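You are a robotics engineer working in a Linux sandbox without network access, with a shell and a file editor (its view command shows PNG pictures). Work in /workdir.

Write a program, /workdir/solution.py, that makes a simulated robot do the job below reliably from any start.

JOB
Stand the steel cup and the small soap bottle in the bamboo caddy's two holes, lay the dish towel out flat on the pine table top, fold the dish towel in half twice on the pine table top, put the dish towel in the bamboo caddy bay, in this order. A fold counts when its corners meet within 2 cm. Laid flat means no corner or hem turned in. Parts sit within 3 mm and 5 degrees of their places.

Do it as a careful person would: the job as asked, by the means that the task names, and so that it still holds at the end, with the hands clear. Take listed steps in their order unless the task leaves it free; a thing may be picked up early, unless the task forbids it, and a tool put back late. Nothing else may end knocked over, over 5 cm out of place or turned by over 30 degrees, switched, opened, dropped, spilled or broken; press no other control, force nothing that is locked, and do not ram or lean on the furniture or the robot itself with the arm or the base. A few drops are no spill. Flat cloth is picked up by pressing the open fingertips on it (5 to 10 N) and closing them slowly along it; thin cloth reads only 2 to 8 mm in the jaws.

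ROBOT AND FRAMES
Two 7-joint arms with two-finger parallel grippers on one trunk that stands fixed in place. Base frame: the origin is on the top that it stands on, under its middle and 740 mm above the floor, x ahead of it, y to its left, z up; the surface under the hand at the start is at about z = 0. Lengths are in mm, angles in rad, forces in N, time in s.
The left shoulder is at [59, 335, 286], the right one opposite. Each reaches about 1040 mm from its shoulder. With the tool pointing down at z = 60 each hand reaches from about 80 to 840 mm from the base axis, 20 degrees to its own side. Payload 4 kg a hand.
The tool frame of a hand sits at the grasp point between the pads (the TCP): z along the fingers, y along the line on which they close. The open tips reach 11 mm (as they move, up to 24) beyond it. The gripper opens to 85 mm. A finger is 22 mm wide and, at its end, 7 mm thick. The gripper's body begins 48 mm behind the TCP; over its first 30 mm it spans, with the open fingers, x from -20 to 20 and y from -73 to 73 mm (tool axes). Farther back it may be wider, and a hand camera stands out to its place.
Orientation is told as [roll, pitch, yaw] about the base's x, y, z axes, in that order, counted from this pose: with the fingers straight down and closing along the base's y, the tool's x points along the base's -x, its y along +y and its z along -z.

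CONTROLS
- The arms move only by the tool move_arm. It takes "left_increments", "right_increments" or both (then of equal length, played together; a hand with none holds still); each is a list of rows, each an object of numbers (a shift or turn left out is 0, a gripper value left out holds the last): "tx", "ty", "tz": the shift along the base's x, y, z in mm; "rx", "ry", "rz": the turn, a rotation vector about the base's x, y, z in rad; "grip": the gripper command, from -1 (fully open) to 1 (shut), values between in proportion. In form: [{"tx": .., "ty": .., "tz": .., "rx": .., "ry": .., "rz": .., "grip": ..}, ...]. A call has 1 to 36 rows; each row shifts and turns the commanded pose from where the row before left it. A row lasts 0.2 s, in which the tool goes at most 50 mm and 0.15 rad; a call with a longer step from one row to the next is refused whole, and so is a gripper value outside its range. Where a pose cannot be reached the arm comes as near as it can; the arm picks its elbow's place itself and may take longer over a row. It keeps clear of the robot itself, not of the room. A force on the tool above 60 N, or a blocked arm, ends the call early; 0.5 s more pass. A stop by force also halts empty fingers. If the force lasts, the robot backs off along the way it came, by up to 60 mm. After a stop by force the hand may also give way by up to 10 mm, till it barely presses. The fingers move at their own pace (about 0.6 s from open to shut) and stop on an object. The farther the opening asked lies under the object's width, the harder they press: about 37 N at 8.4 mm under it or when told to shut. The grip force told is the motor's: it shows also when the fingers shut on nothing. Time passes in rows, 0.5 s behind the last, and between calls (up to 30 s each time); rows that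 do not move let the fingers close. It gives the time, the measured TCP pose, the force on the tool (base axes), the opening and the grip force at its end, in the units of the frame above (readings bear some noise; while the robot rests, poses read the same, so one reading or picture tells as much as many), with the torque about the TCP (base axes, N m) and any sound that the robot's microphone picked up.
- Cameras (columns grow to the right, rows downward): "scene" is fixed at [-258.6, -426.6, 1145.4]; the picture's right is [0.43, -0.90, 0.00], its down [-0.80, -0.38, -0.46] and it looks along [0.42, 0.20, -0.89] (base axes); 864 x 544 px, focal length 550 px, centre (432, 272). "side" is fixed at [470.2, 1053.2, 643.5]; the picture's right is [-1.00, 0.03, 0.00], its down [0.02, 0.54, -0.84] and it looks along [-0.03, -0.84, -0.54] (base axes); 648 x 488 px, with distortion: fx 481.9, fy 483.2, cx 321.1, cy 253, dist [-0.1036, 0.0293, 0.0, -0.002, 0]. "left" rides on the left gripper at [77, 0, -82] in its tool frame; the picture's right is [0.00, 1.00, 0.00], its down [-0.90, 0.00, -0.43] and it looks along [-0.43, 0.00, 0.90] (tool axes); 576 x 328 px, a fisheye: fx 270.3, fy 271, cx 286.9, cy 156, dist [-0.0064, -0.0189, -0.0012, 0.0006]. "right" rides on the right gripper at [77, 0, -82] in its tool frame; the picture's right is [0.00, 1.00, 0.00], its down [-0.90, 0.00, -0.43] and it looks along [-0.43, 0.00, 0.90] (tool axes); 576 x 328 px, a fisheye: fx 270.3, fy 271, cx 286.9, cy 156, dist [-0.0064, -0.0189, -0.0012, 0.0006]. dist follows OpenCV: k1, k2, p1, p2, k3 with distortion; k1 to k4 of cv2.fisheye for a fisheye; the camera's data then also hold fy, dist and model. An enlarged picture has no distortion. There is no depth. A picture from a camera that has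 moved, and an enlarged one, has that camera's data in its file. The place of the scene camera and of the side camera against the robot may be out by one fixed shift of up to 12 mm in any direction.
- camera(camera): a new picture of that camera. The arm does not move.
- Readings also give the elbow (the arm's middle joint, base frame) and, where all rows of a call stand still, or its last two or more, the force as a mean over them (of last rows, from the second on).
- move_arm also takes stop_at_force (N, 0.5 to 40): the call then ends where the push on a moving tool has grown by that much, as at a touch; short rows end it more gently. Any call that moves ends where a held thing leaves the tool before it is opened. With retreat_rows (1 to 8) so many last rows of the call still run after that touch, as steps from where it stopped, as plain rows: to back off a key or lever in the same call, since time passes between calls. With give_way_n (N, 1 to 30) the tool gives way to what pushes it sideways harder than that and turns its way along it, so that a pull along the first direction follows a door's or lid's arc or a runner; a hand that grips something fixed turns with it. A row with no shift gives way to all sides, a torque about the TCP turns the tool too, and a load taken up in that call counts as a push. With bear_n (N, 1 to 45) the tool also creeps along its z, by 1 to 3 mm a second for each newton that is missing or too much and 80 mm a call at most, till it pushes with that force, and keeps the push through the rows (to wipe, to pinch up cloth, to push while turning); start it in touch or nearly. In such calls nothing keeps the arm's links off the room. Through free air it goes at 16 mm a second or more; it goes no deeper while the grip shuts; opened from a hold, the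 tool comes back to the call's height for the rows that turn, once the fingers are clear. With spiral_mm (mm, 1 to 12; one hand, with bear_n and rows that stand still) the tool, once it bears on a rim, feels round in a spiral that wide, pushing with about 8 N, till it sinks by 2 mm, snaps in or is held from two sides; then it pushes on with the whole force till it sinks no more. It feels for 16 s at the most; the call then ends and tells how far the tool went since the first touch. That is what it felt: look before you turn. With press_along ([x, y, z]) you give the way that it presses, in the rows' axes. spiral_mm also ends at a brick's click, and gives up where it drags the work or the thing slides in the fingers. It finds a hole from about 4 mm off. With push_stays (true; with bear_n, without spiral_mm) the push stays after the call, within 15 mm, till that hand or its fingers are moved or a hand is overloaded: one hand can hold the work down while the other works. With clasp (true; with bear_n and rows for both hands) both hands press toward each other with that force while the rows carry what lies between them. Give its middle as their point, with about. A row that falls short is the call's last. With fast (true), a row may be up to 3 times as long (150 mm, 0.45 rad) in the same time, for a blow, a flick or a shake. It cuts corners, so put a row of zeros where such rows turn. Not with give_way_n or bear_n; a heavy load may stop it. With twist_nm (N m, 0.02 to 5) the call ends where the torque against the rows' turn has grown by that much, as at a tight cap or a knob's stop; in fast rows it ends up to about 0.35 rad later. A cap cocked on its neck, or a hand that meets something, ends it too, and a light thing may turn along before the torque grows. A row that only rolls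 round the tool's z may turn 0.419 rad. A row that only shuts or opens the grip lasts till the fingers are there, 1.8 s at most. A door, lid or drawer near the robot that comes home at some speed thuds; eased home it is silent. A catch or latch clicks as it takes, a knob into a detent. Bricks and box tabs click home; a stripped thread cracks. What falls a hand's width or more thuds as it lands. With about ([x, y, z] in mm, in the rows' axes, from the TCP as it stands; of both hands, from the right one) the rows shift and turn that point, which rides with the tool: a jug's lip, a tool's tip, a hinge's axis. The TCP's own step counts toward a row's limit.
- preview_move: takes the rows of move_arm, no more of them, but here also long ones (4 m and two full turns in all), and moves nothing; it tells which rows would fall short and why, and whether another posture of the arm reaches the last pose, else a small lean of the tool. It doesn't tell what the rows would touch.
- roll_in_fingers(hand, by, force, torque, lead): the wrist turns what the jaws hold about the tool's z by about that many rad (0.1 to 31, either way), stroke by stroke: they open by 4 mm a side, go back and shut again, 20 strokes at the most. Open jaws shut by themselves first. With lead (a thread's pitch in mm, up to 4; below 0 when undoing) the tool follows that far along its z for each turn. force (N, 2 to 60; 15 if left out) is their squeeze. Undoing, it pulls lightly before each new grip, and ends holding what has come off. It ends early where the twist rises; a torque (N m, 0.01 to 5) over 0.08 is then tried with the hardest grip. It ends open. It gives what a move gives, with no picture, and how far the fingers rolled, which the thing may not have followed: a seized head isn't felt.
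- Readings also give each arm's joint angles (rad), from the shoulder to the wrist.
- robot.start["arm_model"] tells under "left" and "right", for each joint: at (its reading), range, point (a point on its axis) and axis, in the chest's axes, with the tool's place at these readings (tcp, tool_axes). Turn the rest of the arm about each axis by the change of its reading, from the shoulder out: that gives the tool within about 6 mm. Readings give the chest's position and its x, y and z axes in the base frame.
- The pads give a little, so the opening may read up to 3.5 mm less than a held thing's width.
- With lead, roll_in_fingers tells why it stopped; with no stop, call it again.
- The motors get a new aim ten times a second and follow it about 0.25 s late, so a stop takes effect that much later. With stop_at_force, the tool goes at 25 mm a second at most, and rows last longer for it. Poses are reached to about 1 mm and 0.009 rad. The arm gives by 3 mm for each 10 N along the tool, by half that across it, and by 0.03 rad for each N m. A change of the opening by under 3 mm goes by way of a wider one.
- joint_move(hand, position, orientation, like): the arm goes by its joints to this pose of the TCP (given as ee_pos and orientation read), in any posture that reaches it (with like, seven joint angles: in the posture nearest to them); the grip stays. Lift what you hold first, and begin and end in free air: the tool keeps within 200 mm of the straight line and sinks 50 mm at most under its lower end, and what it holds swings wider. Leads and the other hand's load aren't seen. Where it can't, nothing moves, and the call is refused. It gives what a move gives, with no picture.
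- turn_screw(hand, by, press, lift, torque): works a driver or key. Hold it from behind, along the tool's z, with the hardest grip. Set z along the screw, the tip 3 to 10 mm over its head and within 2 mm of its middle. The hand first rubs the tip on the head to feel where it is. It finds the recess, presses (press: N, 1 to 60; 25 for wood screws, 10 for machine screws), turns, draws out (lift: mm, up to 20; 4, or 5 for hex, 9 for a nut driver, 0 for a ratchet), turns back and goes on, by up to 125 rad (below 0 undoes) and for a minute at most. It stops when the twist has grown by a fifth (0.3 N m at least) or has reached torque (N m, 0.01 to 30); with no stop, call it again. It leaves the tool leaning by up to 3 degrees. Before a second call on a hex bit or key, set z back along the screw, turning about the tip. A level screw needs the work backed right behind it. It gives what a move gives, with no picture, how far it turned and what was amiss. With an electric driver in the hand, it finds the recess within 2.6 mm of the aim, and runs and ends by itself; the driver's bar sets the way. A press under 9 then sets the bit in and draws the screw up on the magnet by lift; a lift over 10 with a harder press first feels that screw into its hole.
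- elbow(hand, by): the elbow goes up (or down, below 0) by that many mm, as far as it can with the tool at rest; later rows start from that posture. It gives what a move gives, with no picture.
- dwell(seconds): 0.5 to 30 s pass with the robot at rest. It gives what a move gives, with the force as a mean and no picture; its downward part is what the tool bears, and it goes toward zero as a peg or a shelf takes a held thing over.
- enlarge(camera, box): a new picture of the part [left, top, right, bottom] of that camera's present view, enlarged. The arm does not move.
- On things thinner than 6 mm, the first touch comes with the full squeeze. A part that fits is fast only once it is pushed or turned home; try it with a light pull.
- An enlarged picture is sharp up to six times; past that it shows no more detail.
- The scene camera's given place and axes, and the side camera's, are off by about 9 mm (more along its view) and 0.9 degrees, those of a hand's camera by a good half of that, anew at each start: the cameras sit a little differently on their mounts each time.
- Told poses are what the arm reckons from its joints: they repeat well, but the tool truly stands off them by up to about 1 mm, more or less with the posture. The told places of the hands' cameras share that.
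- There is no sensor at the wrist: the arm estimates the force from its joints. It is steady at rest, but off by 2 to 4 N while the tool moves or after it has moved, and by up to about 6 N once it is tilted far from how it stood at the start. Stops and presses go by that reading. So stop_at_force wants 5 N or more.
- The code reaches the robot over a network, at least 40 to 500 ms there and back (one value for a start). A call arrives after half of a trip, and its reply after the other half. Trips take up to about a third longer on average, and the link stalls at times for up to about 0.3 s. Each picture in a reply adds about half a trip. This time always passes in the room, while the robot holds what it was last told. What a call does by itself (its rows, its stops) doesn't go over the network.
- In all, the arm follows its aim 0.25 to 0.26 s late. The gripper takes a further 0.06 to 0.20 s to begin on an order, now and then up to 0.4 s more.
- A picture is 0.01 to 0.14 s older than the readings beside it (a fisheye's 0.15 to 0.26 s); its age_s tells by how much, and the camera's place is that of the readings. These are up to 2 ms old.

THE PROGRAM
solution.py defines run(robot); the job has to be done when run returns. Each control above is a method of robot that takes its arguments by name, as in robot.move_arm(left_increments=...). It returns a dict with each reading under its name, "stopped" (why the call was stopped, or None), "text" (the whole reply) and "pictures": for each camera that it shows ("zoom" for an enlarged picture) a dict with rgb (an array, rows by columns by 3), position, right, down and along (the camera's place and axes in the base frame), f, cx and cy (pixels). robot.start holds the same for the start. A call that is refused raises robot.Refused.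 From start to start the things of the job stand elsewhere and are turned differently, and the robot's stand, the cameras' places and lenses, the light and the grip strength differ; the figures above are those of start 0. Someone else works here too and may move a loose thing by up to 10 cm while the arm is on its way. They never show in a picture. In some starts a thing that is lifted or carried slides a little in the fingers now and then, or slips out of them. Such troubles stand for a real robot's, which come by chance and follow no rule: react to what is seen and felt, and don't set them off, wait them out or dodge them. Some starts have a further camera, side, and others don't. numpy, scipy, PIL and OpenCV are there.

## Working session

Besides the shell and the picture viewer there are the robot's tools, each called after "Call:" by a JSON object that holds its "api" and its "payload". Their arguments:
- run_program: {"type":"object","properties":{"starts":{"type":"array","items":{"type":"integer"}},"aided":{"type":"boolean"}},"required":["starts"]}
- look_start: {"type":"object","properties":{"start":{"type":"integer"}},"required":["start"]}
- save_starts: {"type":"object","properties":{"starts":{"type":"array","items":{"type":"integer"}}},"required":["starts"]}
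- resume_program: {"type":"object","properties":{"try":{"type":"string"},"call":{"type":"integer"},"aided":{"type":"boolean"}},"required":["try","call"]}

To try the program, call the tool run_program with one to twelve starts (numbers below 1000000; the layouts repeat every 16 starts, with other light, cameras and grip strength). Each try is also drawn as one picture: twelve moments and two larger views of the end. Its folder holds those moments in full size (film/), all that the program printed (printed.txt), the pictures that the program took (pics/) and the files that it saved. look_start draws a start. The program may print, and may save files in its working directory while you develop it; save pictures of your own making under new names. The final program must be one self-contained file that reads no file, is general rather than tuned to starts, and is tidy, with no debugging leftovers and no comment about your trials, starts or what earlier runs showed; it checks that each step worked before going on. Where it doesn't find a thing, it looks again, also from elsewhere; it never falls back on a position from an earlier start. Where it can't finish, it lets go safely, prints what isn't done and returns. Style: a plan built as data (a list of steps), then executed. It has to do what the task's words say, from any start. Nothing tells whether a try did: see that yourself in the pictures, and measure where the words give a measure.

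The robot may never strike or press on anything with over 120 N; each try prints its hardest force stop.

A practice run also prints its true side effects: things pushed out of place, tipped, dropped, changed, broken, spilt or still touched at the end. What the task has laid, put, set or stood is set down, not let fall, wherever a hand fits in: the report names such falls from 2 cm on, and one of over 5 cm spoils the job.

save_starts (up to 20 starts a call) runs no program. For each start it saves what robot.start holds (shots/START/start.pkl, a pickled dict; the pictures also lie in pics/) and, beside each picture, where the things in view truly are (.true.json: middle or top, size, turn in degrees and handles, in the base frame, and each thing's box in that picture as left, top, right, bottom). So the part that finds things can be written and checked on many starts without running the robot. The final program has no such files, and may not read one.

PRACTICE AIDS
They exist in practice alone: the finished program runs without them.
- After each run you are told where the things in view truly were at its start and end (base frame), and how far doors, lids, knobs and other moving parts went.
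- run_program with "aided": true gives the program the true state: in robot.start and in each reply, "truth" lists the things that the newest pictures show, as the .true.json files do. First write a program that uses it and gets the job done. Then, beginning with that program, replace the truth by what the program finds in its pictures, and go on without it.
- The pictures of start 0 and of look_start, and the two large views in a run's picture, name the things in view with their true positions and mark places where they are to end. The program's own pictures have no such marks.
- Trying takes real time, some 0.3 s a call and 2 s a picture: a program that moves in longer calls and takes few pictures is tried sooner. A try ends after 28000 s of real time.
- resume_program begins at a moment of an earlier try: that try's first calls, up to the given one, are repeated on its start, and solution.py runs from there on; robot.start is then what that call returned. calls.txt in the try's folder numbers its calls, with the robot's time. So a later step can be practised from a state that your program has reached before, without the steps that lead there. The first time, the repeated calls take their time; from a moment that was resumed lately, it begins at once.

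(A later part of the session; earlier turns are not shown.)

```bash
cd /workdir; cat dev/p7_towel.py
```

```text
# ---------------------------------------------------------------- holding cloth

CORNER_INSET, RISE, LAYER = 38.0, 70.0, 2.0
SWEEP_GAP, SWEEP_LENGTH = 48.0, 62.0


def tips_at(xy, z, R, gap=0.0):
    """The pose that has the fingertips over a point, with their lowest edge at the height z."""
    tilt = 8 * abs(R[2, 0]) + (gap / 2 + 5) * abs(R[2, 1])
    return Pose(at(xy, z + tilt) - tip_reach(gap) * R[:, 2], R, gap)


def levelled(R):
    """The upright frame nearest to this one."""
    axis = np.cross(R[:, 2], -UP)
    return turn(unit(axis) * np.arccos(np.clip(-R[2, 2], -1, 1))) @ R


def with_rise(poses):
    return [*poses, poses[-1].shifted(RISE * UP, FULL_GAP)]


def drawn_out(pose, gap):
    return pose.shifted(-45 * pose.R[:, 2], gap)


def sweeping(xy, way, z, R, lean):
    """Poses in which the hinder one of the open fingers strokes a turned-back hem out along `way`."""
    return [tips_at(xy, z, R, SWEEP_GAP), tips_at(xy + way, z, tipped(R, way, lean), SWEEP_GAP)]


@dataclass(frozen=True)
class Bite:
    """How far inside an edge the inner finger comes down, and how wide the fingers stand.

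    The outer finger stands lower by `step`; the hand follows it by the share `follow` of its closing.
    """
    depth: float
    gap: float
    step: float = 0.0
    follow: float = 0.0


HEM_BITE, TOP_BITE, MIDDLE_BITE = Bite(42, 48), Bite(52, 44), Bite(22, 44)


@dataclass
class Pinch:
    """A hold across an edge or a line of the cloth."""
    hand: str
    edge: np.ndarray
    inward: np.ndarray
    heading: float
    lean: float
    bite: Bite

    def middle(self, gap=0.0):
        bite = self.bite
        return self.edge + (bite.depth - bite.gap / 2 + bite.follow * (bite.gap - gap) / 2) * self.inward

    def closing(self, gap, z=0.0):
        R = tipped(grip_frame(self.heading, self.lean), self.inward, self.bite.step / (max(gap, 14) + 7))
        return tips_at(self.middle(gap), z, R, gap)

    def approach(self):
        down = self.closing(self.bite.gap)
        return [down.shifted(-95 * down.R[:, 2], FULL_GAP), down.shifted(18 * UP, down.gap), down]

    def turned(self, inward, lean=0.0):
        """The frame in which the held cloth runs from the fingers in this direction."""
        return grip_frame(self.heading + wrap(bearing(inward) - bearing(self.inward)), lean)


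SQUARE = ((0, 0), (0, 0.25), (0, -0.25), (0, 0.5), (0, -0.5))
ASKEW = ((0.35, 0.3), (-0.35, 0.3), (0.35, -0.3), (-0.35, -0.3), (0.35, 0.55), (-0.35, 0.55))


def pinches(hand, edge, inward, bite, stances=SQUARE + ASKEW):
    """The ways of pinching an edge at a point, the squarest first."""
    for skew, lean in stances:
        angle = bearing(inward) + skew
        for heading in sorted(wrap(angle + np.array([-0.5, 0.5]) * np.pi), key=lambda h: abs(h - 0.3 * SIDES[hand])):
            yield Pinch(hand, edge, toward(angle), heading, lean, bite)


class ClothHands:
    """Looks at the towel, pinches it and lets it go."""

    def __init__(self, site):
        self.site, self.body, self.eyes = site, site.body, site.eyes
        self.spot, self.cloth, self.seen_from = None, None, None
        self.in_doubt = dict.fromkeys(HANDS, False)
        self.rounds = 0

    @property
    def home(self):
        """The middle of the near hem of the towel where it is laid out."""
        beside_caddy = self.site.caddy.place(CADDY_HALF * [[1, 1], [1, -1], [-1, 1], [-1, -1]])[:, 1].max()
        return np.array([min(self.body.room.back - TOWEL_WIDTH - 80, 320.0), max(beside_caddy + TOWEL_LENGTH / 2 + 60, 0.0)])

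    def park(self, hand, farther=0.0):
        """Takes a hand out of the way, to its own side."""
        body, here, middle = self.body, self.body.pose(hand), self.home[1] + SIDES[hand] * farther
        if SIDES[hand] * (here.p[1] - middle) > 290 and here.p[2] > 150:
            return
        headings = sorted(HEADINGS, key=lambda h: abs(wrap(h - bearing(here.R[:, 0]))))
        if not body.go_to_any(hand, (Pose(np.array([x, middle + SIDES[hand] * y, 180.0]),
                                          tipped(grip_frame(heading), AHEAD, 0.2), FULL_GAP)
                                     for heading, y, x in product(headings, (310, 360), (460, 400, 520)))):
            raise Trouble(f"the {hand} hand finds no place to wait")

    def rough_spots(self):
        """Places at which to look for the towel, the likeliest first."""
        room = self.body.room
        if self.spot is not None:
            yield self.spot
        cloth = Cloth([View(self.body.robot.camera(camera="scene")["pictures"]["scene"])], room)
        if cloth.area > 1500:
            yield cloth.middle()
        for behind, beside in product((280, 480), (950, 650, 350)):
            yield np.array([room.back - behind, room.right + beside])

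    def survey(self, height=410.0):
        """Looks at the towel from above, from more places if it does not show whole, unless it was just looked at."""
        if self.seen_from is self.body.state:
            return self.cloth
        for spot in self.rough_spots():
            hand, views = "left" if spot[1] > self.home[1] - 170 else "right", []
            self.park(other_hand(hand))
            for _ in range(4):
                views.append(self.eyes.look(hand, spot, height))
                cloth = Cloth(views, self.body.room)
                hidden = cloth.cut_off() if cloth.area > 3000 else []
                if len(hidden) < 4:
                    break
                spot = hidden[np.argmax(np.linalg.norm(hidden - spot, axis=1))]
                spot = spot + 90 * unit(cloth.middle() - spot)
            if cloth.area > 3000:
                self.spot, self.cloth, self.seen_from = cloth.middle(), cloth, self.body.state
                return cloth
        raise Trouble("the towel is not in sight")

    def holds(self, hand):
        return 0.6 < self.body.gap(hand) < 25

    def check_holds(self, hands):
        if not all(self.holds(hand) for hand in hands):
            raise Trouble("the towel is not in the fingers")

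    def tips(self, hand):
        here = self.body.pose(hand)
        return here.p + tip_reach(self.body.gap(hand)) * here.R[:, 2]

    def plan(self, hand, ways):
        """Of the ways (pinch, poses after it, ...), the first with room for the arm; None if there is none."""
        plan = self.body.choose(hand, ((way[0].approach(), with_rise(way[1]), way) for way in ways), enough=12)
        return plan and plan[2]

    def touch(self, hand, down):
        """Lowers the fingertips onto the table or the cloth."""
        self.body.move({hand: [down.shifted(18 * UP, down.gap)]}, stride=30)
        if not self.body.move({hand: [down.shifted(-15 * UP)]}, stride=5, stop_at_force=6):
            raise Trouble("the fingertips met no table")

    def set_on(self, pinch, later, stripes=False, doubting=True):
        """Sets the open fingers on the place of a pinch after a close look at it; gives how far off it lay."""
        body, hand = self.body, pinch.hand
        body.reach(hand, pinch.approach(), with_rise(later))
        shift = self.cloth.shift_to(Cloth([self.eyes.picture(hand)], body.room), pinch.edge, stripes=stripes)
        note("take", hand, pinch.edge.round(), round(pinch.heading, 1), pinch.lean, shift)  # dev
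        self.in_doubt[hand] = doubting and shift is None and not self.in_doubt[hand]
        if self.in_doubt[hand]:
            raise Trouble("the towel seems to have moved")
        shift = np.zeros(2) if shift is None else shift
        pinch.edge = pinch.edge + shift
        self.touch(hand, pinch.approach()[-1])
        return shift

    def close(self, *held, force=7):
        """Closes the fingers slowly while they bear on the cloth, and lifts them a little."""
        rows = {}
        for pinch in held:
            poses = [pinch.closing(gap) for gap in np.linspace(pinch.bite.gap, 0, min(10, int(pinch.bite.gap / 4)))]
            rows[pinch.hand] = [STILL] + [{**row_between(a, b), "tz": 0.0} for a, b in zip(poses, poses[1:])]
        self.body.play(rows, bear_n=force, press_along=[0, 0, -1])
        self.body.play({hand: [{"tz": 6.0}, {"tz": 6.0}, STILL] for hand in rows})
        note("gap", [self.body.gap(hand) for hand in rows])  # dev
        self.check_holds(rows)

    def open(self, hands, gap):
        self.body.play({hand: [{"grip": grip_for(step)} for step in np.linspace(0, gap, 5)[1:]] for hand in hands})

    def release(self, hands, sweepers=(), way=None, z=3.5):
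        """Opens the fingers and rises; the hands among `sweepers` first stroke the held edge out."""
        body, places = self.body, {hand: self.tips(hand)[:2] for hand in hands}
        self.open(hands, SWEEP_GAP)
        if sweepers:
            watch("opened", hands[0])  # dev
            body.move_somehow([{hand: [with_rise(sweeping(places[hand], way, z, body.pose(hand).R, lean))
                                       for lean in (0.45, 0.3, 0.15, 0.0)] for hand in sweepers}], 2, stride=8)
        self.rise(hands)

    def draw_out(self, hands, gap):
        """Opens the fingers a little and draws them off the cloth along their length."""
        self.open(hands, gap)
        self.body.move({hand: [drawn_out(self.body.pose(hand), gap)] for hand in hands}, stride=10)

    def rise(self, hands):
        body = self.body
        body.move({hand: [body.pose(hand).shifted(35 * UP), body.pose(hand).shifted(RISE * UP, FULL_GAP)]
                   for hand in hands}, stride=25)

    def let_go(self):
        """Sets down whatever the hands still hold, and lifts them clear."""
        body = self.body
        holding = [hand for hand in HANDS if self.holds(hand)]
        for hand in holding:
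            if self.site.caddy.in_bay(self.tips(hand)[:2]) > -40 and self.tips(hand)[2] < 90:
                body.move({hand: [body.pose(hand).shifted((90 - self.tips(hand)[2]) * UP)]}, stride=20)
        if any(self.tips(hand)[2] > 30 for hand in holding):
            def lowered(hand, ahead):
                xy, R = self.tips(hand)[:2], body.pose(hand).R
                if ahead:
                    xy = self.home + [ahead, xy[1] - self.home[1] if len(holding) > 1 else SIDES[hand] * 150]
                return [[tips_at(xy, z, frame) for z in heights] for heights in ([8], [90, 8]) for frame in (levelled(R), R)]

            body.move_somehow(({hand: lowered(hand, ahead) for hand in holding} for ahead in (80, 170, 0)), stride=25)
        for hand in sorted(HANDS, key=lambda hand: -body.pose(hand).p[2]):
            here = body.pose(hand)
            if body.gap(hand) < FULL_GAP - 5 or here.p[2] < 80:
                tops = [here.at_height(max(here.p[2], z)).shifted(at(aside * unit(self.home + [140, 0] - here.p[:2]), 0))
                        for aside, z in product((0, 60), (110, 170))]
                body.move_somehow([{hand: [[Pose(here.p, here.R, gap)] * 3 + [top, Pose(top.p, top.R, FULL_GAP)]
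                                           for gap, top in product((max(body.gap(hand), 45), 15), tops)]}])


# ---------------------------------------------------------------- spreading the towel

HANG_HEIGHT, HALF_HEM, PULL = TOWEL_WIDTH + 15, TOWEL_LENGTH / 2 - CORNER_INSET, 400.0
MOST_ROUNDS, FUSSY_LAYS = 24, 2


def hem_point(cloth, corner):
    """The point of the long hem at which a corner is held."""
    line = corner.p + CORNER_INSET * corner.long + np.arange(-30, 75, 1.5)[:, None] * corner.short
    return line[np.argmax(cloth.grid.read(cloth.cover, line) > 0.5)]


def turns_over(hand, corner):
    """Whether the towel is turned over when this hand lays it out by this corner."""
    return SIDES[hand] * (across(corner.long) @ corner.short) < 0


def flaw(cloth):
    """How far the towel is from lying flat; below 1 no corner or hem is turned in."""
    sides = cloth.sides()
    corners = [*sides[0], *sides[1]]
    return max((1 - cloth.share) / 0.03,
               (TOWEL_WIDTH - min(dist(a.p, b.p) for a, b in zip(*sides))) / 10,
               (TOWEL_LENGTH - min(dist(a.p, b.p) for a, b in sides)) / 14,
               max(corner.blunt for corner in corners) / 8,
               (0.85 - min(corner.score for corner in corners)) / 0.3)


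class Spreader:
    """Lays the towel out flat."""

    def __init__(self, hands):
        self.hands, self.body, self.flips = hands, hands.body, 0

    def lies_flat(self):
        """Whether the towel lies flat at its place; after many lays a corner with a set crease is let pass."""
        cloth = self.hands.survey()
        in_place = dist(cloth.middle(), self.hands.home + [TOWEL_WIDTH / 2, 0]) < 60 and abs(cloth.box()[3][0]) < 0.22
        return in_place and flaw(cloth) < V["fuss"] + 0.8 * np.clip(self.flips - FUSSY_LAYS + 1, 0, 3)

    def spread(self):
        """Lays the towel out by the ends of a hem, again and again; where that gets no further, pulls at it."""
        hands, laid, best, vain, self.flips = self.hands, False, 0.0, 0, 0
        hands.rounds += 1
        for count in range(MOST_ROUNDS):
            cloth = hands.survey()
            watch("spread", cloth)  # dev
            if self.lies_flat():
                return
            vain = vain + 1 if cloth.share < min(best + 0.04, 0.92) else 0
            best = max(best, cloth.share)
            if cloth.share < 0.32 or vain > (cloth.share > 0.6):
                hems, best = [], 0.0
            elif cloth.share > 0.8:
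                hems = cloth.sides()[::-1 if laid else 1]
                self.flips += laid
            else:
                hems = [ends for _, ends in sorted(cloth.hems(), key=self.liking)[:-4:-1]]
            was_folded = cloth.share < 0.62 and (hands.rounds > 1 or count > 2)
            peel = was_folded and self.body.random.random() < (0.85 if is_strip(cloth) or is_packet(cloth) else 0.6)
            if peel and hems and is_strip(cloth):
                hems = cloth.sides()
            try:
                laid = False
                if self.fetch(cloth):
                    best, vain = 0.0, 0
                    continue
                laid = any(self.lay(ends, TOP_BITE if peel else HEM_BITE) for ends in hems)
                if not laid:
                    self.pull(cloth, peel and cloth.share < 0.4)
            except Trouble as trouble:
                note("TROUBLE", trouble)  # dev
                best -= 0.05
                hands.let_go()
        raise Trouble("the towel does not lie flat")

    def liking(self, hem):
        """The merit of a hem for laying the towel out; some chance in it keeps a vain try from being repeated."""
        merit, ends = hem
        return merit - 0.4 * sum(turns_over(*pair) for pair in zip(HANDS, ends)) + 0.5 * self.body.random.random()

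    def fetch(self, cloth):
        """Draws the towel out of the caddy's bay by its top layer; False if it does not lie there."""
        hands, hand, grid = self.hands, "right", cloth.grid
        depth = np.minimum(ndimage.distance_transform_edt(cloth.mask, grid.step), hands.site.caddy.in_bay(grid.xy) - 30)
        if depth.max() < 12:
            return False
        place = self.body.random.choice(grid.xy[depth > 0.7 * depth.max()])

        def plans():
            for beyond, inward in product((200, 100), (LEFT, AHEAD)):
                goal = hands.home + [150, beyond]
                for pinch in pinches(hand, place, inward, MIDDLE_BITE, SQUARE):
                    marks = ((place, 60), (place + 50 * LEFT, 140), ((place + goal) / 2, 140), (goal - 40 * LEFT, 40), (goal, 8))
                    yield pinch, [tips_at(xy, z, grip_frame(pinch.heading, pinch.lean)) for xy, z in marks]

        hands.park(other_hand(hand), 170)
        with hands.site.caddy_open():
            plan = hands.plan(hand, plans())
            if not plan:
                raise Trouble("the towel in the bay is out of reach")
            note("fetch", place.round(), plan[1][-1].p.round())  # dev
            hands.set_on(*plan, doubting=False)
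            hands.close(plan[0])
            self.body.move({hand: plan[1]}, stride=25)
        hands.spot = hands.tips(hand)[:2] - 150 * LEFT
        hands.release([hand])
        return True

    def pull(self, cloth, peel):
        """Draws a tip at the side of a heap across the table, or peels its top layer off, which opens the heap."""
        hands, middle, home, outline = self.hands, cloth.middle(), self.hands.home, cloth.outline()
        chance = self.body.random
        side = "right" if middle[1] > home[1] + 60 else "left"
        way = unit(home + [160, 380 if side == "left" else -200] - middle)
        goal = middle + min(PULL, (middle[1] - home[1] + 200) / abs(way[1]) if side == "right" else np.inf) * way
        length = unit(np.subtract(*max(combinations(outline[::12], 2), key=lambda ends: dist(*ends))))
        aside = unit(2 * np.copysign(1, across(length) @ way) * across(length) + way)
        aside = unit(-2 * way - AHEAD) if peel else aside
        if cloth.share > 0.4:
            tips = sorted(cloth.tips(), key=lambda tip: 120 * chance.random() - tip.p[0] - 400 * tip.score)
        else:
            tips = sorted((tip for tip in cloth.tips() if (tip.p - middle) @ aside > 15),
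                          key=lambda tip: 40 * chance.random() - tip.p @ aside - 60 * tip.score)
        holds = [(hem_point(cloth, tip), tip.short) for tip in tips]
        holds.insert(min(len(holds), chance.integers(6 if peel or cloth.share > 0.4 else 3)),
                     (outline[np.argmax(outline @ aside)], -aside))
        holds.append((outline[np.argmax(outline @ way)], -way))
        bite = TOP_BITE if peel else Bite(chance.uniform(42, 52), 54)

        def plans(hand, hold):
            for high, pinch in product((210, 90) if peel or cloth.share > 0.4 else (90,), pinches(hand, *hold, bite)):
                frame = pinch.turned(pinch.inward - 0.9 * way)
                yield pinch, [pinch.closing(0, 40), tips_at(0.6 * pinch.middle() + 0.4 * goal, high, frame),
                              tips_at(goal - 40 * way, 40, frame), tips_at(goal, 8, frame)]

        for hold, hand in product(holds, (side, other_hand(side))):
            hands.park(other_hand(hand), 170 * (side == "right"))
            plan = hands.plan(hand, plans(hand, hold))
            if plan:
                break
        else:
            raise Trouble("no side of the towel is in reach")
        note("pull", hand, goal.round(), "peel" * int(peel), plan[1][1].p[2].round())  # dev
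        hands.set_on(*plan, doubting=False)
        hands.close(plan[0])
        self.body.move({hand: plan[1]}, stride=25)
        hands.release([hand])
        hands.spot = goal - 200 * way

    def laying(self, hand, heading, half, leans):
        """Poses that hang the towel before the wall, draw it toward the robot onto the table and sweep its hem out."""
        end, y = self.hands.home + [HEM_BITE.depth, SIDES[hand] * half]
        far, (high, low, last) = min(end + TOWEL_WIDTH + 60, self.body.room.back - 32), leans
        marks = ((far - 30, HANG_HEIGHT + 10, high), (far, HANG_HEIGHT - 20, high), (end + 50, 25, low + 0.2), (end, 8, low))
        poses = [tips_at((x, y), z, tipped(grip_frame(heading), AHEAD, angle)) for x, z, angle in marks]
        return poses + sweeping(np.array([end, y]), -SWEEP_LENGTH * AHEAD, 3.5, poses[-1].R, last)

    def layings(self, hand, heading, half):
        for low, last, high in product((0.0, -0.15, -0.3, -0.45), (0.0, 0.2), (1.05, 0.85, 1.2)):
            yield with_rise(self.laying(hand, heading, half, (high, low, last)))

    def plan_hang(self, hand, corner, half, over, bite):
        """A pinch at a corner, the poses after it and the heading at which to hold the hem; None if out of reach."""
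        def plans():
            for pinch in pinches(hand, hem_point(self.hands.cloth, corner), corner.short, bite):
                heading = -SIDES[hand] * np.pi / 2 * np.sign(toward(pinch.heading) @ corner.long)
                lifted = tips_at(over + [0, SIDES[hand] * half], HANG_HEIGHT, tipped(grip_frame(heading), AHEAD, 0.9))
                for leans in ((1.05, 0.0, 0.0), (1.05, -0.15, 0.2)):
                    yield pinch, [pinch.closing(0, 50), lifted, *self.laying(hand, heading, HALF_HEM, leans)], heading

        return self.hands.plan(hand, plans())

    def pinch_hem(self, ends, half, bite):
        """Pinches two tips; gives each hand's plan, or None if the tips are out of reach."""
        hands, cloth = self.hands, self.hands.cloth
        hands.park("left")
        at_wall = np.array([self.body.room.back - 70, hands.home[1]])
        trailing = np.minimum(2 * cloth.middle() - (ends[0].p + ends[1].p) / 2, [at_wall[0], np.inf])
        for share in (0.9, 0.6, 0.3, 0.0):
            over = at_wall + share * (trailing - at_wall)
            plans = {hand: self.plan_hang(hand, corner, half, over, bite) for hand, corner in zip(HANDS, ends)}
            if all(plans.values()):
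                break
        else:
            return None
        hands.set_on(*plans["left"][:2])
        plans["right"] = self.plan_hang("right", ends[1], half, over, bite)
        if not plans["right"]:
            hands.rise(["left"])
            return None
        hands.set_on(*plans["right"][:2])
        hands.close(*(plan[0] for plan in plans.values()))
        return plans

    def lay(self, ends, bite):
        """Lifts the towel by two tips, draws the hem between them taut and lays it out; False if they are out of reach."""
        hands, body = self.hands, self.body
        points = [hem_point(hands.cloth, corner) for corner in ends]
        half = min(dist(*points) / 2, HALF_HEM) - 12
        plans = points[0][1] - points[1][1] > 120 and self.pinch_hem(ends, half, bite)
        if not plans:
            return False
        note("lay", [hand for hand, corner in zip(HANDS, ends) if turns_over(hand, corner)], bite.depth)  # dev
        for lifts in (2, 1):
            ways = {hand: [[*plan[1][:lifts], *way] for way in self.layings(hand, plan[2], half)] for hand, plan in plans.items()}
            if body.try_moves(ways, lifts + 1, stride=30):
                break
        else:
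            raise Trouble("the arms have no room to lift the towel")
        body.move({hand: [body.pose(hand).shifted([0, SIDES[hand] * (HALF_HEM + 22 - half), 0])] for hand in HANDS},
                  stride=4, stop_at_force=5.5)
        hands.check_holds(HANDS)
        half = (hands.tips("left")[1] - hands.tips("right")[1]) / 2 - 3
        note("taut", round(2 * half + 6))  # dev
        body.move_somehow([{hand: (way[1:] for way in self.layings(hand, plan[2], half)) for hand, plan in plans.items()}],
                          3, stride=20)
        hands.release(HANDS, [hand for hand, corner in zip(HANDS, ends) if turns_over(hand, corner)], -SWEEP_LENGTH * AHEAD)
        hands.spot = hands.home + [TOWEL_WIDTH / 2, 0]
        return True
```

```bash
cd /workdir; cat dev/p3_find.py dev/p5_eyes.py
```

```text
# ---------------------------------------------------------------- finding the room and the rigid things

TABLE_MAP, TABLE_SIZE = ((-150, -950), (900, 800)), (793.0, 1211.0)
CADDY_HALF, CADDY_TOP, CADDY_FLOOR = np.array([168.0, 103.0]), 40.0, 6.0
BAY_MIDDLE, BAY_HALF = np.array([36.0, 0.0]), np.array([123.0, 95.0])


@dataclass(frozen=True)
class Vessel:
    """A round thing with a hole of its own, given in the caddy's axes.

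    `rings` (radius, height) enclose its top, which looks dark in the mix of colours `shade`.
    """
    name: str
    radius: float
    height: float
    shoulder: float
    grip_height: float
    hole: tuple
    hole_radius: float
    rings: tuple
    shade: tuple


CUP = Vessel("steel cup", 27.5, 85.0, 85.0, 70.0, (-128.0, 50.0), 28.5, ((27.5, 85.0),), (1.5, 0.0, -0.9))
BOTTLE = Vessel("soap bottle", 21.0, 118.0, 80.0, 76.0, (-128.0, -45.0), 22.0,
                ((21.0, 73.0), (21.0, 80.0), (16.5, 89.0), (11.5, 107.0), (7.0, 116.5)), (0.0, 0.6, 0.4))


@dataclass
class Caddy:
    middle: np.ndarray
    yaw: float

    def place(self, local):
        axis = toward(self.yaw)
        return self.middle + np.asarray(local, float) @ np.array([axis, across(axis)])

    def in_bay(self, xy):
        """How far inside the bay's walls points lie."""
        axis = toward(self.yaw)
        return (BAY_HALF - np.abs((xy - self.place(BAY_MIDDLE)) @ np.array([axis, across(axis)]).T)).min(axis=-1)

    def outline(self, empty):
        """The rims of the empty holes and the edges of the top, each with its darker side on the right."""
        edges = []
        for vessel in empty:
            points, tangents = ring_points(self.place(vessel.hole), vessel.hole_radius, CADDY_TOP)
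            edges.append((points, -tangents))
        corners = self.place(CADDY_HALF * [[1, 1], [-1, 1], [-1, -1], [1, -1], [1, 1]])
        for a, b in zip(corners, corners[1:]):
            edges.append(line_points(at(a + 0.03 * (b - a), CADDY_TOP), at(b - 0.03 * (b - a), CADDY_TOP), 20))
        return join(edges)


def wall_shade(yellow, strength):
    return ramp(yellow, 0.12, 0.18) * ramp(strength, 0.6, 0.45)


def amber_shade(yellow, strength):
    return ramp(strength - 2 * yellow, 1.4, 1.7)


def find_walls(views):
    """Where the table meets the wall ahead and the wall on the right; None for one that does not show."""
    grid = Grid(*TABLE_MAP, 4.0)
    ahead, beside = 0, 0
    for view, weight in views:
        yellow, strength, _ = tints(view.rgb)
        wood = view.read(ramp(strength, 0.5, 0.7) * ramp(yellow, 0.2, 0.14) * view.free(), grid.level(0))
        wall = view.read(wall_shade(yellow, strength) * view.free(), grid.level(0))
        for cells in (1, 2, 4, 7):
            ahead = ahead + weight * (np.roll(wood, cells, 0) * np.roll(wall, -cells, 0)).sum(axis=1)
            beside = beside + weight * (np.roll(wood, -cells, 1) * np.roll(wall, cells, 1)).sum(axis=0)
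    ahead, beside = ndimage.gaussian_filter1d(ahead, 1), ndimage.gaussian_filter1d(beside, 1)
    corner = grid.place([np.argmax(ahead), np.argmax(beside)])
    return [float(c) if votes.max() > 12 else None for c, votes in zip(corner, (ahead, beside))]


def find_caddy(views, yaw=None):
    """The caddy's rough place from its paler wood and its two dark holes, near a yaw if one is given; or None."""
    grid = Grid(*TABLE_MAP, 6.0)
    pale, dark, seen = np.zeros((3,) + grid.xy.shape[:2], np.float32)
    for view in views:
        yellow, strength, bright = tints(view.rgb)
        wood = view.read(ramp(strength, 0.5, 0.65) * ramp(yellow, 0.3, 0.2) * view.free(), grid.level(CADDY_TOP))
        light = view.read(np.log(bright), grid.level(CADDY_TOP))
        around = blur(light * wood, 4) / (blur(wood, 4) + 1e-3)
        pale += wood * view.read(2 * ramp(yellow, 0.02, 0.07) - 1, grid.level(CADDY_TOP))
        dark += wood * np.clip((around - light) / 0.25, -1, 1)
        seen += wood
    pale, dark = pale / np.maximum(seen, 1), dark / np.maximum(seen, 1)
    offsets = Grid((-222, -222), (223, 223), grid.step).xy
    best = (0.0, None)
    for yaw in np.radians(np.arange(0, 360, 5)) if yaw is None else yaw + np.radians(np.arange(-60, 61, 5)):
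        local = offsets @ np.array([toward(yaw), across(toward(yaw))]).T
        out = (np.abs(local) - CADDY_HALF).max(axis=-1)
        shape = np.where(out < 0, 0.4 + 0.6 * (out > -30), -1.0 * (out < 30))
        holes = sum(np.linalg.norm(local - v.hole, axis=-1) < v.hole_radius for v in (CUP, BOTTLE))
        score = (cv2.filter2D(pale, -1, shape / np.abs(shape).sum(), borderType=cv2.BORDER_CONSTANT)
                 + cv2.filter2D(dark, -1, 0.5 * holes / holes.sum(), borderType=cv2.BORDER_CONSTANT))
        middle, value = grid.peak(score)
        if value > best[0]:
            best = (value, Caddy(middle, float(wrap(yaw))))
    return best[1] if best[0] > 0.45 else None


def fit_caddy(view, rough, empty):
    """The caddy's exact place from its edges, or None if they are not where they should be."""
    image = np.log(blur(view.rgb[..., 1], 0.7) + 10)
    figures, share = fit_edges(view, image, lambda f: Caddy(f[:2], f[2]).outline(empty),
                               np.r_[rough.middle, rough.yaw], np.array([30, 30, 0.2]), (14, 7, 3, 1.5), 0.06, view.free())
    return Caddy(figures[:2], float(figures[2])) if share > 0.55 else None


def disc(radius, step, inner=-1.0):
    reach = np.ceil(radius / step) * step
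    away = np.linalg.norm(Grid((-reach, -reach), (reach + 1, reach + 1), step).xy, axis=-1)
    kernel = (away <= radius) & (away > inner)
    return kernel / kernel.sum()


def top_outline(view, vessel, place, foot):
    """The outline of a standing vessel's top as a camera sees it, with the top on its right."""
    points = np.concatenate([ring_points(place, radius, foot + z, 60)[0] for radius, z in vessel.rings])
    pixels = view.pixels(points)
    hull = cv2.convexHull(pixels.astype(np.float32), returnPoints=False)[:, 0]
    hull = np.r_[hull, hull[0]]
    along = np.r_[0, np.cumsum(np.linalg.norm(np.diff(pixels[hull], axis=0), axis=1))]
    marks = np.linspace(0, along[-1], 48, endpoint=False)
    points = np.stack([np.interp(marks, along, axis) for axis in points[hull].T], axis=1)
    return points, unit(np.roll(points, -1, axis=0) - np.roll(points, 1, axis=0))


def fit_vessel(view, vessel, rough, reach, foot=0.0):
    """The exact place of a vessel that stands near the rough one; None if it does not show there."""
    shade = np.log(blur(view.rgb, 0.7) + 4) @ np.float32(vessel.shade)
    points, tangents = top_outline(view, vessel, rough, foot)
    shifts = Grid((-reach, -reach), (reach + 1, reach + 1), 0.75).level(0).reshape(-1, 3)
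    pixels, normals = edge_normals(view, points + shifts[:, None], tangents)
    inner, outer = (read_pixels(shade, pixels + side * normals) for side in (3, -3))
    score = (ramp(outer - inner, 0.05, 0.55) * read_pixels(view.free(), pixels)).mean(axis=1)
    near = np.linalg.norm(shifts - shifts[np.argmax(score)], axis=1) < 3
    return rough + np.average(shifts[near, :2], axis=0, weights=score[near] ** 12) if score.max() > 0.65 else None


def find_vessel(view, vessel, room):
    """Where the cup or the bottle stands on the table; None if it does not show."""
    grid = Grid((room.back - TABLE_SIZE[0], room.right), (room.back, room.right + TABLE_SIZE[1]), 3.0)
    yellow, strength, bright = tints(view.rgb)
    free = view.free()

    def share(image, z, radius, inner=-1.0):
        return cv2.filter2D(view.read(image * free, grid.level(z)), -1, disc(radius, grid.step, inner))

    if vessel is CUP:
        steel = ramp(strength, 0.55, 0.35) * (1 - wall_shade(yellow, strength))
        score = (share(steel, vessel.height, 24) * np.sqrt(np.abs(share(ramp(bright, 0.9, 0.65), vessel.height, 24)))
                 * share(1 - steel, vessel.height, 42, 32))
    else:
        amber = amber_shade(yellow, strength)
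        score = (share(ramp(bright, 0.5, 0.35) * (1 - amber), vessel.height - 5, 8)
                 * np.minimum(share(amber, 82, 20, 12) / 0.45, 1))
    score = blur(score, 1.0)
    for _ in range(3):
        rough, value = grid.peak(score)
        place = fit_vessel(view, vessel, rough, 14) if value > 0.25 else None
        if place is not None:
            return place
        score[np.linalg.norm(grid.xy - rough, axis=-1) < 30] = 0
    return None


def find_fallen(views, vessel, room, grid):
    """The middle of a vessel that lies on its side, and its axis, which for the bottle runs toward the cap; or None."""
    points, layers, weight = grid.level(vessel.radius), 0, 1e-3
    for view in views:
        yellow, strength, bright = tints(view.rgb)
        images = (ramp(strength, 0.8, 0.5), amber_shade(yellow, strength), ramp(bright, 0.6, 0.4),
                  ramp(yellow, 0.25, 0.35) * ramp(strength, 0.6, 0.8))
        steep = view.read(view.free(), points) * np.maximum(-unit(points - view.position)[..., 2], 0) ** 4
        layers, weight = layers + steep * np.array([view.read(image, points) for image in images]), weight + steep
    grey, amber, dark, towel = layers / weight
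    vacant = room.clearance(points.reshape(1, -1, 3), np.zeros(grey.size)).reshape(grey.shape) > 0.6 * vessel.radius
    body = grey if vessel is CUP else np.minimum(grey + amber, 1)
    offsets, half, best = Grid((-75, -75), (76, 76), grid.step).xy, vessel.height / 2, (0.0, None)

    def share(image, zone):
        return cv2.filter2D(image, -1, zone / zone.sum())

    for axis in toward(np.radians(np.arange(0, 180 if vessel is CUP else 360, 6))).T:
        along, aside = offsets @ axis, np.abs(offsets @ across(axis))
        out = np.maximum(np.abs(along) - half, aside - vessel.radius)
        barrel = (out < 0) & (along < vessel.shoulder - half)
        score = vacant * share(body, barrel) * share(1 - body, (out > 0) & (out < 9))
        if vessel is BOTTLE:
            cap = (along > half - 22) & (out < 0) & (aside < 8)
            score *= np.minimum(share(dark * grey, cap) / 0.6, 1) * np.minimum(share(amber, barrel) / 0.35, 1)
        else:
            score *= np.maximum(1 - share(3 * (amber + towel) + dark, barrel), 0)
        middle, value = grid.peak(score)
        if value > best[0]:
            best = (value, (middle, axis))
    note("fallen", vessel.name, round(best[0], 2), best[1] and np.round(np.r_[best[1]], 2))  # dev
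    return best[1] if best[0] > 0.42 else None


def toward_mouth(view, middle, axis):
    """The way from a fallen cup's bottom to its mouth: the bottom mirrors the wood, while the inside looks grey."""
    near = axis * np.sign((view.position[:2] - middle) @ axis)
    face = [at(middle + CUP.height / 2 * near + aside * across(near), CUP.radius + up)
            for aside, up in product(np.linspace(-10, 10, 7), repeat=2)]
    note("mouth", np.median(view.read(tints(view.rgb)[1], np.array(face))).round(2), near.round(2))  # dev
    return near if np.median(view.read(tints(view.rgb)[1], np.array(face))) < 0.75 else -near
# ---------------------------------------------------------------- looking

HEADINGS = (0.0, 0.5, -0.5, 1.0, -1.0, 1.5, -1.5, 2.0, -2.0)


class Eyes:
    """Takes pictures with the hands' cameras."""

    def __init__(self, body):
        self.body = body
        self.offsets = {hand: [] for hand in HANDS}
        height, width = body.robot.start["pictures"]["left"]["rgb"].shape[:2]
        self.box = [(width - height) // 2, 0, (width + height) // 2, height]

    def picture(self, hand):
        body, offsets = self.body, self.offsets[hand]
        view = View(body.robot.enlarge(camera=hand, box=self.box)["pictures"]["zoom"], gap=body.gap(hand))
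        if len(offsets) < 3 and view.gap > FULL_GAP - 2:
            offset = mount_offset(view)
            if offset is not None:
                offsets.append(offset)
        view.mount(self.offset(hand))
        return view

    def first_views(self):
        """The hands' wide pictures from the start."""
        for hand in HANDS:
            self.picture(hand)
        return [View(self.body.robot.start["pictures"][hand], self.offset(hand), self.body.gap(hand)) for hand in HANDS]

    def offset(self, hand):
        return np.median(self.offsets[hand], axis=0) if self.offsets[hand] else np.zeros(6)

    def look_round(self, hand, spot, height):
        """A picture from above, taken from the side that leaves the arm most at ease."""
        shoulder = self.body.chains[hand].points[1, :2]
        headings = sorted(np.arange(-np.pi, np.pi, np.pi / 8),
                          key=lambda h: abs(dist(spot - (0.3 * height + 170) * toward(h), shoulder) - 430))
        return self.look(hand, spot, height, headings[:8])

    def look(self, hand, spot, height, headings=HEADINGS, slant=0.0):
        """A picture from above, or slanting, with the spot in the middle of what the fingers leave free."""
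        def poses():
            for tilt, z in ((slant, height), (slant - 0.25, height), (slant + 0.25, height), (slant, 0.8 * height)):
                for heading in headings:
                    R = grip_frame(heading, CAMERA_TILT + tilt)
                    camera = at(spot - z * np.tan(0.29 + tilt) * toward(heading), z)
                    yield Pose(camera - R @ CAMERA_PLACE, R, FULL_GAP)

        if not self.body.go_to_any(hand, poses()):
            raise Trouble(f"the {hand} hand cannot look at {np.round(spot)}")
        return self.picture(hand)


SEARCH_SPOTS = ((-330, 230), (-600, 130), (-120, 170), (-480, 330), (-330, 520), (-680, 260), (-330, 90))
CADDY_LOOKS = (((-110, 0), 280), ((-40, 0), 380), ((40, 0), 400), ((-130, -30), 330))


class Site:
    """What is known of the room, the caddy and the vessels; SEARCH_SPOTS count from the room's corner."""

    def __init__(self, body, eyes):
        self.body, self.eyes = body, eyes
        self.caddy, self.empty, self.views = None, [CUP, BOTTLE], []
        self.places, self.homes, self.lost_near = {}, {}, {}

    def survey(self):
        """Finds the walls, then the caddy and the vessels."""
        body = self.body
        if not self.views:
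            self.views = [(view, 4) for view in self.eyes.first_views()]
        self.views.append((View(body.robot.camera(camera="scene")["pictures"]["scene"]), 0.4))
        walls = find_walls(self.views)
        if None in walls:
            raise Trouble("the walls behind the table do not show")
        body.room = Room(walls[0] - 12, walls[1] + 15)
        for hand, chain in body.chains.items():
            body.room.put(hand + " pillar", chain.points[1], chain.points[1, 2] + 55, rounding=50)
        views = self.search(self.knows_all)
        if not self.knows_all():
            raise Trouble("the caddy, the cup or the bottle is not in sight")
        walls = find_walls(self.views + [(view, 8) for view in views])
        body.room.back, body.room.right = walls[0] - 8, walls[1] + 8
        self.inspect_caddy()

    def knows_all(self):
        return self.caddy is not None and len(self.places) == 2

    def search(self, found, near=()):
        """Looks from place after place for the caddy and for the vessels that are missing, till `found()`."""
        room, views = self.body.room, []
        for spot in [*near, *(np.add(spot, (room.back, room.right)) for spot in SEARCH_SPOTS)]:
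            try:
                views.append(self.eyes.look_round("right", spot, 360))
            except Trouble:
                continue
            for vessel in self.empty:
                place = None if vessel in self.places else find_vessel(views[-1], vessel, room)
                if place is not None:
                    self.note_vessel(vessel, place)
            if not self.caddy:
                self.note_caddy(find_caddy(views))
            if found():
                break
        return views

    def note_vessel(self, vessel, place, foot=0.0):
        if place is None:
            self.lost_near[vessel] = self.places.pop(vessel)
            del self.body.room.things[vessel.name]
        else:
            self.places[vessel] = place
            self.homes.setdefault(vessel, place)
            self.body.room.put(vessel.name, place, foot + vessel.height, rounding=vessel.radius)

    def note_caddy(self, caddy):
        if caddy:
            self.caddy = caddy
            self.body.room.put("caddy", caddy.middle, CADDY_TOP, CADDY_HALF, toward(caddy.yaw))
            for vessel in {CUP, BOTTLE} - set(self.empty):
                self.note_vessel(vessel, caddy.place(vessel.hole), CADDY_FLOOR)

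    @contextmanager
    def caddy_open(self):
        """Lets the hands into the caddy, which otherwise counts as a solid block."""
        del self.body.room.things["caddy"]
        try:
            yield
        finally:
            self.note_caddy(self.caddy)

    def locate(self, vessel):
        """Looks for a vessel that has gone astray; if it has fallen over, gives its middle and the way to its top."""
        views = self.search(lambda: vessel in self.places, [self.lost_near[vessel]])
        self.inspect_caddy()
        if vessel in self.places:
            return None
        room = self.body.room
        for _ in range(3):
            rough = find_fallen(views, vessel, room, Grid((40, room.right), (room.back, room.right + 900), 3.0))
            if not rough:
                break
            with suppress(Trouble):
                return self.inspect_fallen(vessel, rough[0], views)
        raise Trouble(f"the {vessel.name} is not in sight")

    def inspect_fallen(self, vessel, rough, views):
        """Looks closely at a fallen vessel, and at one end of it if it is the cup; adds the pictures to `views`."""
        views += [self.eyes.look_round("right", rough, height) for height in (340, 250)]
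        found = find_fallen(views[-2:], vessel, self.body.room, Grid(rough - 120, rough + 120, 2.0))
        if not found:
            raise Trouble(f"the {vessel.name} does not lie there")
        middle, axis = found
        if vessel is CUP:
            headings = [bearing(side * axis) + aside for aside, side in product((0, 0.4, -0.4, 0.7, -0.7), (1, -1))]
            axis = toward_mouth(self.eyes.look("right", middle, 230, headings, 0.5), middle, axis)
        return middle, axis

    def stands_in_hole(self, vessel):
        """Looks whether a vessel stands in its hole, a second time if it does not seem to."""
        self.empty = [other for other in self.empty if other is not vessel]
        self.note_caddy(self.caddy)
        for looks in (CADDY_LOOKS, CADDY_LOOKS[::-1]):
            with suppress(Trouble):
                view, hole = self.inspect_caddy(looks), self.caddy.place(vessel.hole)
                seen = fit_vessel(view, vessel, hole, 9, CADDY_FLOOR)
                note("confirm", vessel.name, seen is not None and seen - hole)  # dev
                if seen is not None and dist(seen, hole) < 6:
                    return True
        self.empty.append(vessel)
        self.note_vessel(vessel, None)
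        return False

    def inspect_caddy(self, looks=CADDY_LOOKS):
        """Takes the caddy's exact place afresh; gives the picture that shows it."""
        for local, height in looks:
            view = self.eyes.look_round("right", self.caddy.place(local), height)
            caddy = fit_caddy(view, self.caddy, self.empty)
            if not caddy:
                self.note_caddy(find_caddy([view], None if len(self.empty) == 2 else self.caddy.yaw))
                caddy = fit_caddy(view, self.caddy, self.empty)
            if caddy:
                self.note_caddy(caddy)
                return view
        raise Trouble("the caddy's edges do not show")
```

```bash
cd /workdir; sed -n '/class Stower/,$p' dev/p8_v9.py; sed -n '/putting the towel/,/class Stower/p' dev/p8_v9.py; cat dev/e41.py dev/e42.py tmp/t41.sh dev/devlib.py dev/e39.py
```

```text
class Stower:
    """Takes the folded towel by its last fold and draws it over the caddy's rim, so that its layers trail together."""

    def __init__(self, hands):
        self.hands, self.body, self.site = hands, hands.body, hands.site

    def lies_in_bay(self):
        cloth = self.hands.survey()
        watch("stow", cloth)  # dev
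        return V["keep"] and self.site.caddy.in_bay(cloth.outline()).min() > -25

    def scooping(self, fold, inward, heading):
        return [sloping(fold + depth * inward, z, heading, inward, SCOOP_SLOPE, SCOOP_GAP)
                for depth, z in ((-25, 70), (-15, 0), (SCOOP_DEPTH, 0))]

    def drawing(self, inward, heading, aside):
        """Poses that take the held fold over the rim and through the bay, till the free end has dropped into it."""
        caddy = self.site.caddy
        back = across(toward(caddy.yaw))
        heading += wrap(bearing(back) - bearing(inward))
        return [sloping(caddy.place(BAY_MIDDLE + [aside, v]), z, heading, back, slope) for v, z, slope in V["into"]]

    def anchor(self, hand, place, inward):
        """Holds the towel down with the shut fingers."""
        def ways():
            for tilt, heading in product((0.3, 0.15, 0.45), (0.0, 0.6, -0.6, np.pi)):
                R = tipped(grip_frame(heading), -inward, tilt)
                yield [tips_at(place, 90, R), tips_at(place, 0, R)], ()

        plan = self.body.choose(hand, ways(), 10)
        if not plan:
            raise Trouble("the towel is out of reach")
        self.body.reach(hand, plan[0])
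        self.hands.touch(hand, plan[0][1])

    def scoop(self, hand, fold, inward, heading):
        """Slides the lower finger under the fold and closes the upper one on it."""
        body = self.body
        _, down, under = self.scooping(fold, inward, heading)
        self.hands.touch(hand, down)
        lift = (body.pose(hand).p[2] + 0.8 - down.p[2]) * UP
        body.move({hand: [down.shifted(lift), under.shifted(lift)]}, stride=3, rest=1)
        watch("under", hand)  # dev
        body.move({hand: [sloping(fold + SCOOP_DEPTH * inward, 3, heading, inward, SCOOP_SLOPE, gap).shifted(lift, gap)
                          for gap in np.linspace(SCOOP_GAP, 0, 7)[1:]]}, rest=3)
        note("scooped", body.gap(hand))  # dev
        self.hands.check_holds([hand])

    def stow(self):
        hands, body, hand = self.hands, self.body, "right"
        hands.park("left")
        self.site.inspect_caddy()
        cloth = hands.survey()
        middle, _, _, outward = cloth.box()
        fold, inward = cloth.edge_at(middle, outward), -outward

        def plans():
            headings = sorted(wrap(bearing(inward) + np.array([-0.5, 0.5]) * np.pi), key=abs)
            for heading, aside in product(headings, (0, 18, -18, 32, -32)):
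                (over, *under), path = self.scooping(fold, inward, heading), self.drawing(inward, heading, aside)
                yield [over], [*under, *path, drawn_out(path[-1], PARTING_GAP)], heading, path

        hands.park(hand)
        self.anchor("left", fold + ANCHOR_INSET * inward, inward)
        with self.site.caddy_open():
            plan = body.choose(hand, plans(), 8)
            if not plan:
                raise Trouble("the towel's fold is out of reach")
            over, later, heading, path = plan
            body.reach(hand, over, later)
            self.scoop(hand, fold, inward, heading)
            hands.rise(["left"])
            body.move({hand: [body.pose(hand).shifted(at(15 * outward, 20)), *path[:2]]}, stride=12)
            watch("rim", hand)  # dev
            hands.check_holds([hand])
            hands.spot = self.site.caddy.place(BAY_MIDDLE)
            body.move({hand: path[2:-1]}, stride=9, rest=1)
            watch("top", hand)  # dev
            body.move({hand: path[-1:]}, stride=6, rest=1)
            watch("in", hand)  # dev
            hands.draw_out([hand], PARTING_GAP)
# ---------------------------------------------------------------- putting the towel in the bay

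SCOOP_SLOPE, SCOOP_GAP, SCOOP_DEPTH, ANCHOR_INSET, PARTING_GAP = 0.6, 40.0, 28.0, 90.0, 16.0


def sloping(xy, z, heading, inward, slope, gap=0.0):
    """The pose that has the fingers sloping down in a direction, and the lower one's tip over a point."""
    R = tipped(grip_frame(heading), inward, np.pi / 2 - slope)
    return tips_at(xy + gap / 2 * np.sin(slope) * inward, z, R, gap)


class Stower:
def run(robot):
    d,b,site=begin(robot); b.state=d.move_arm(right_increments=[STILL]); T=np.array([348,-25.]); b.room=Room(T[0]+390,T[1]-612); site.empty=[]; site.note_caddy(Caddy(T+[60,-320],0.))
    hands=ClothHands(site); hand='right'; h=bearing(b.pose(hand).R[:,0]); inward=toward(h+np.pi/2); out=-inward; edge=np.array([536.,29])
    base=np.array([[461,234],[455,229],[454,235],[455,223]])
    def show(tag):
        d.enlarge(camera=hand,box=[124,0,452,328]); d.shots[-1]['tag']=tag; c=own()[:,:2]-base
        print(tag,'gap',b.gap(hand),'moved',c[0].round(),'shear',(c[1:]-c[0]).round().astype(int).tolist(),'ALL',round(ALL()))
    try: trial(hands,b,hand,edge,inward,h,show)
    except Trouble as t: print(t)
    finally: d.save()
def tow(hands,b,hand,out,show,release=True):
    P=b.pose(hand); P=Pose(P.p,P.R); z=hands.tips(hand)[2]
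    b.move({hand:[P.shifted(at(12*out,25-z)),P.shifted(at(50*out,60-z)),P.shifted(at(110*out,60-z)),P.shifted(at(130*out,12-z))]},stride=14,rest=1); show('towed')
    hands.open([hand],30); hands.rise([hand]); show('after')
def trial(hands,b,hand,edge,inward,h,show):
    p=Pinch(hand,edge,inward,h,0.,Bite(15,24,8,1)); hands.touch(hand,p.approach()[-1]); print('z',hands.tips(hand).round())
    hands.close(p,force=6); show('under'); tow(hands,b,hand,-inward,show)
cd /workdir; cat > dev/e42.py <<F
def trial(hands,b,hand,edge,inward,h,show):
    p=Pinch(hand,edge,inward,h,0.,Bite($1)); hands.touch(hand,p.approach()[-1]); print('z',hands.tips(hand).round())
    hands.close(p,force=$2); show('under'); tow(hands,b,hand,-inward,show)
F
dev/b.sh e41 e42; date +%T
import pickle, time
SQ=[124,0,452,328]
class Dev:
    """wraps robot: keeps truth and logs"""
    def __init__(s,robot):
        s.r=robot; s.start=robot.start; s.Refused=robot.Refused; s.th={}; s.shots=[]; s.log=[]; s.tag=''; s.t=0; s.last=robot.start
        s.note(robot.start)
    def note(s,res):
        for t in res.get('truth') or []: s.th[t['name']]=t
    def __getattr__(s,name):
        f=getattr(s.r,name)
        def g(**kw):
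            res=f(**kw); s.note(res)
            if 'time_s' in res: s.t=res['time_s']; s.last=res
            s.log.append(dict(name=name,kw=kw,tag=s.tag,state={a:b for a,b in res.items() if a not in('pictures','arm_model')}))
            if name in('camera','enlarge'):
                for k,p in res['pictures'].items():
                    q=dict(p); q['rgb']=cv2.imencode('.png',np.ascontiguousarray(p['rgb']))[1]
                    s.shots.append(dict(tag=s.tag,cam=kw['camera'],kind=name,pic=q,truth=res.get('truth'),t=s.t,
                        state={a:b for a,b in s.last.items() if a not in('pictures','text','truth','arm_model')}))
            return res
        return g
    def save(s):
        pickle.dump(s.shots,open('shots.pkl','wb')); pickle.dump(s.log,open('log.pkl','wb'))
def say(b,tag,hands=HANDS):
    r=b.state
    print(tag,'t',r['time_s'],(r['stopped'] or '')[:60],*[f"| {h[0]} {r[h+'_ee_pos']} F{r[h+'_wrist_force']} g{r[h+'_finger_gap']} q{np.round(r[h+'_joint angles'],1).tolist()}" for h in hands],flush=True)

def note(*a):
    with open('notes.txt','a') as f: print(*a,file=f)
class Over(BaseException): pass
def on_step(step):
    d=G['d']; ch=G['ch']; note('STEP',step.name,int(d.t))
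    if step.name.startswith('lay'):
        if d.t>CAP-200: raise Over
        k=ch('A','B','C'); V.update(into=INTO[k],bear2=ch(7,11),over2=ch(7,10)); note(dict(into=k,bear2=V['bear2'],over2=V['over2']))
        t=G['hands']
        if not hasattr(t,'_s'):
            t._s=t.survey
            def survey(*a):
                if d.t>CAP+60: raise Over
                return t._s(*a)
            t.survey=survey
CAP=900
def run(robot):
    d,b,site=begin(robot); V.update(keep=False,lax=dict(s=1.4,p=3.5))
    try: print([s.name for s in execute(make_plan(b))])
    except Over: note('END')
    finally: d.save()
```

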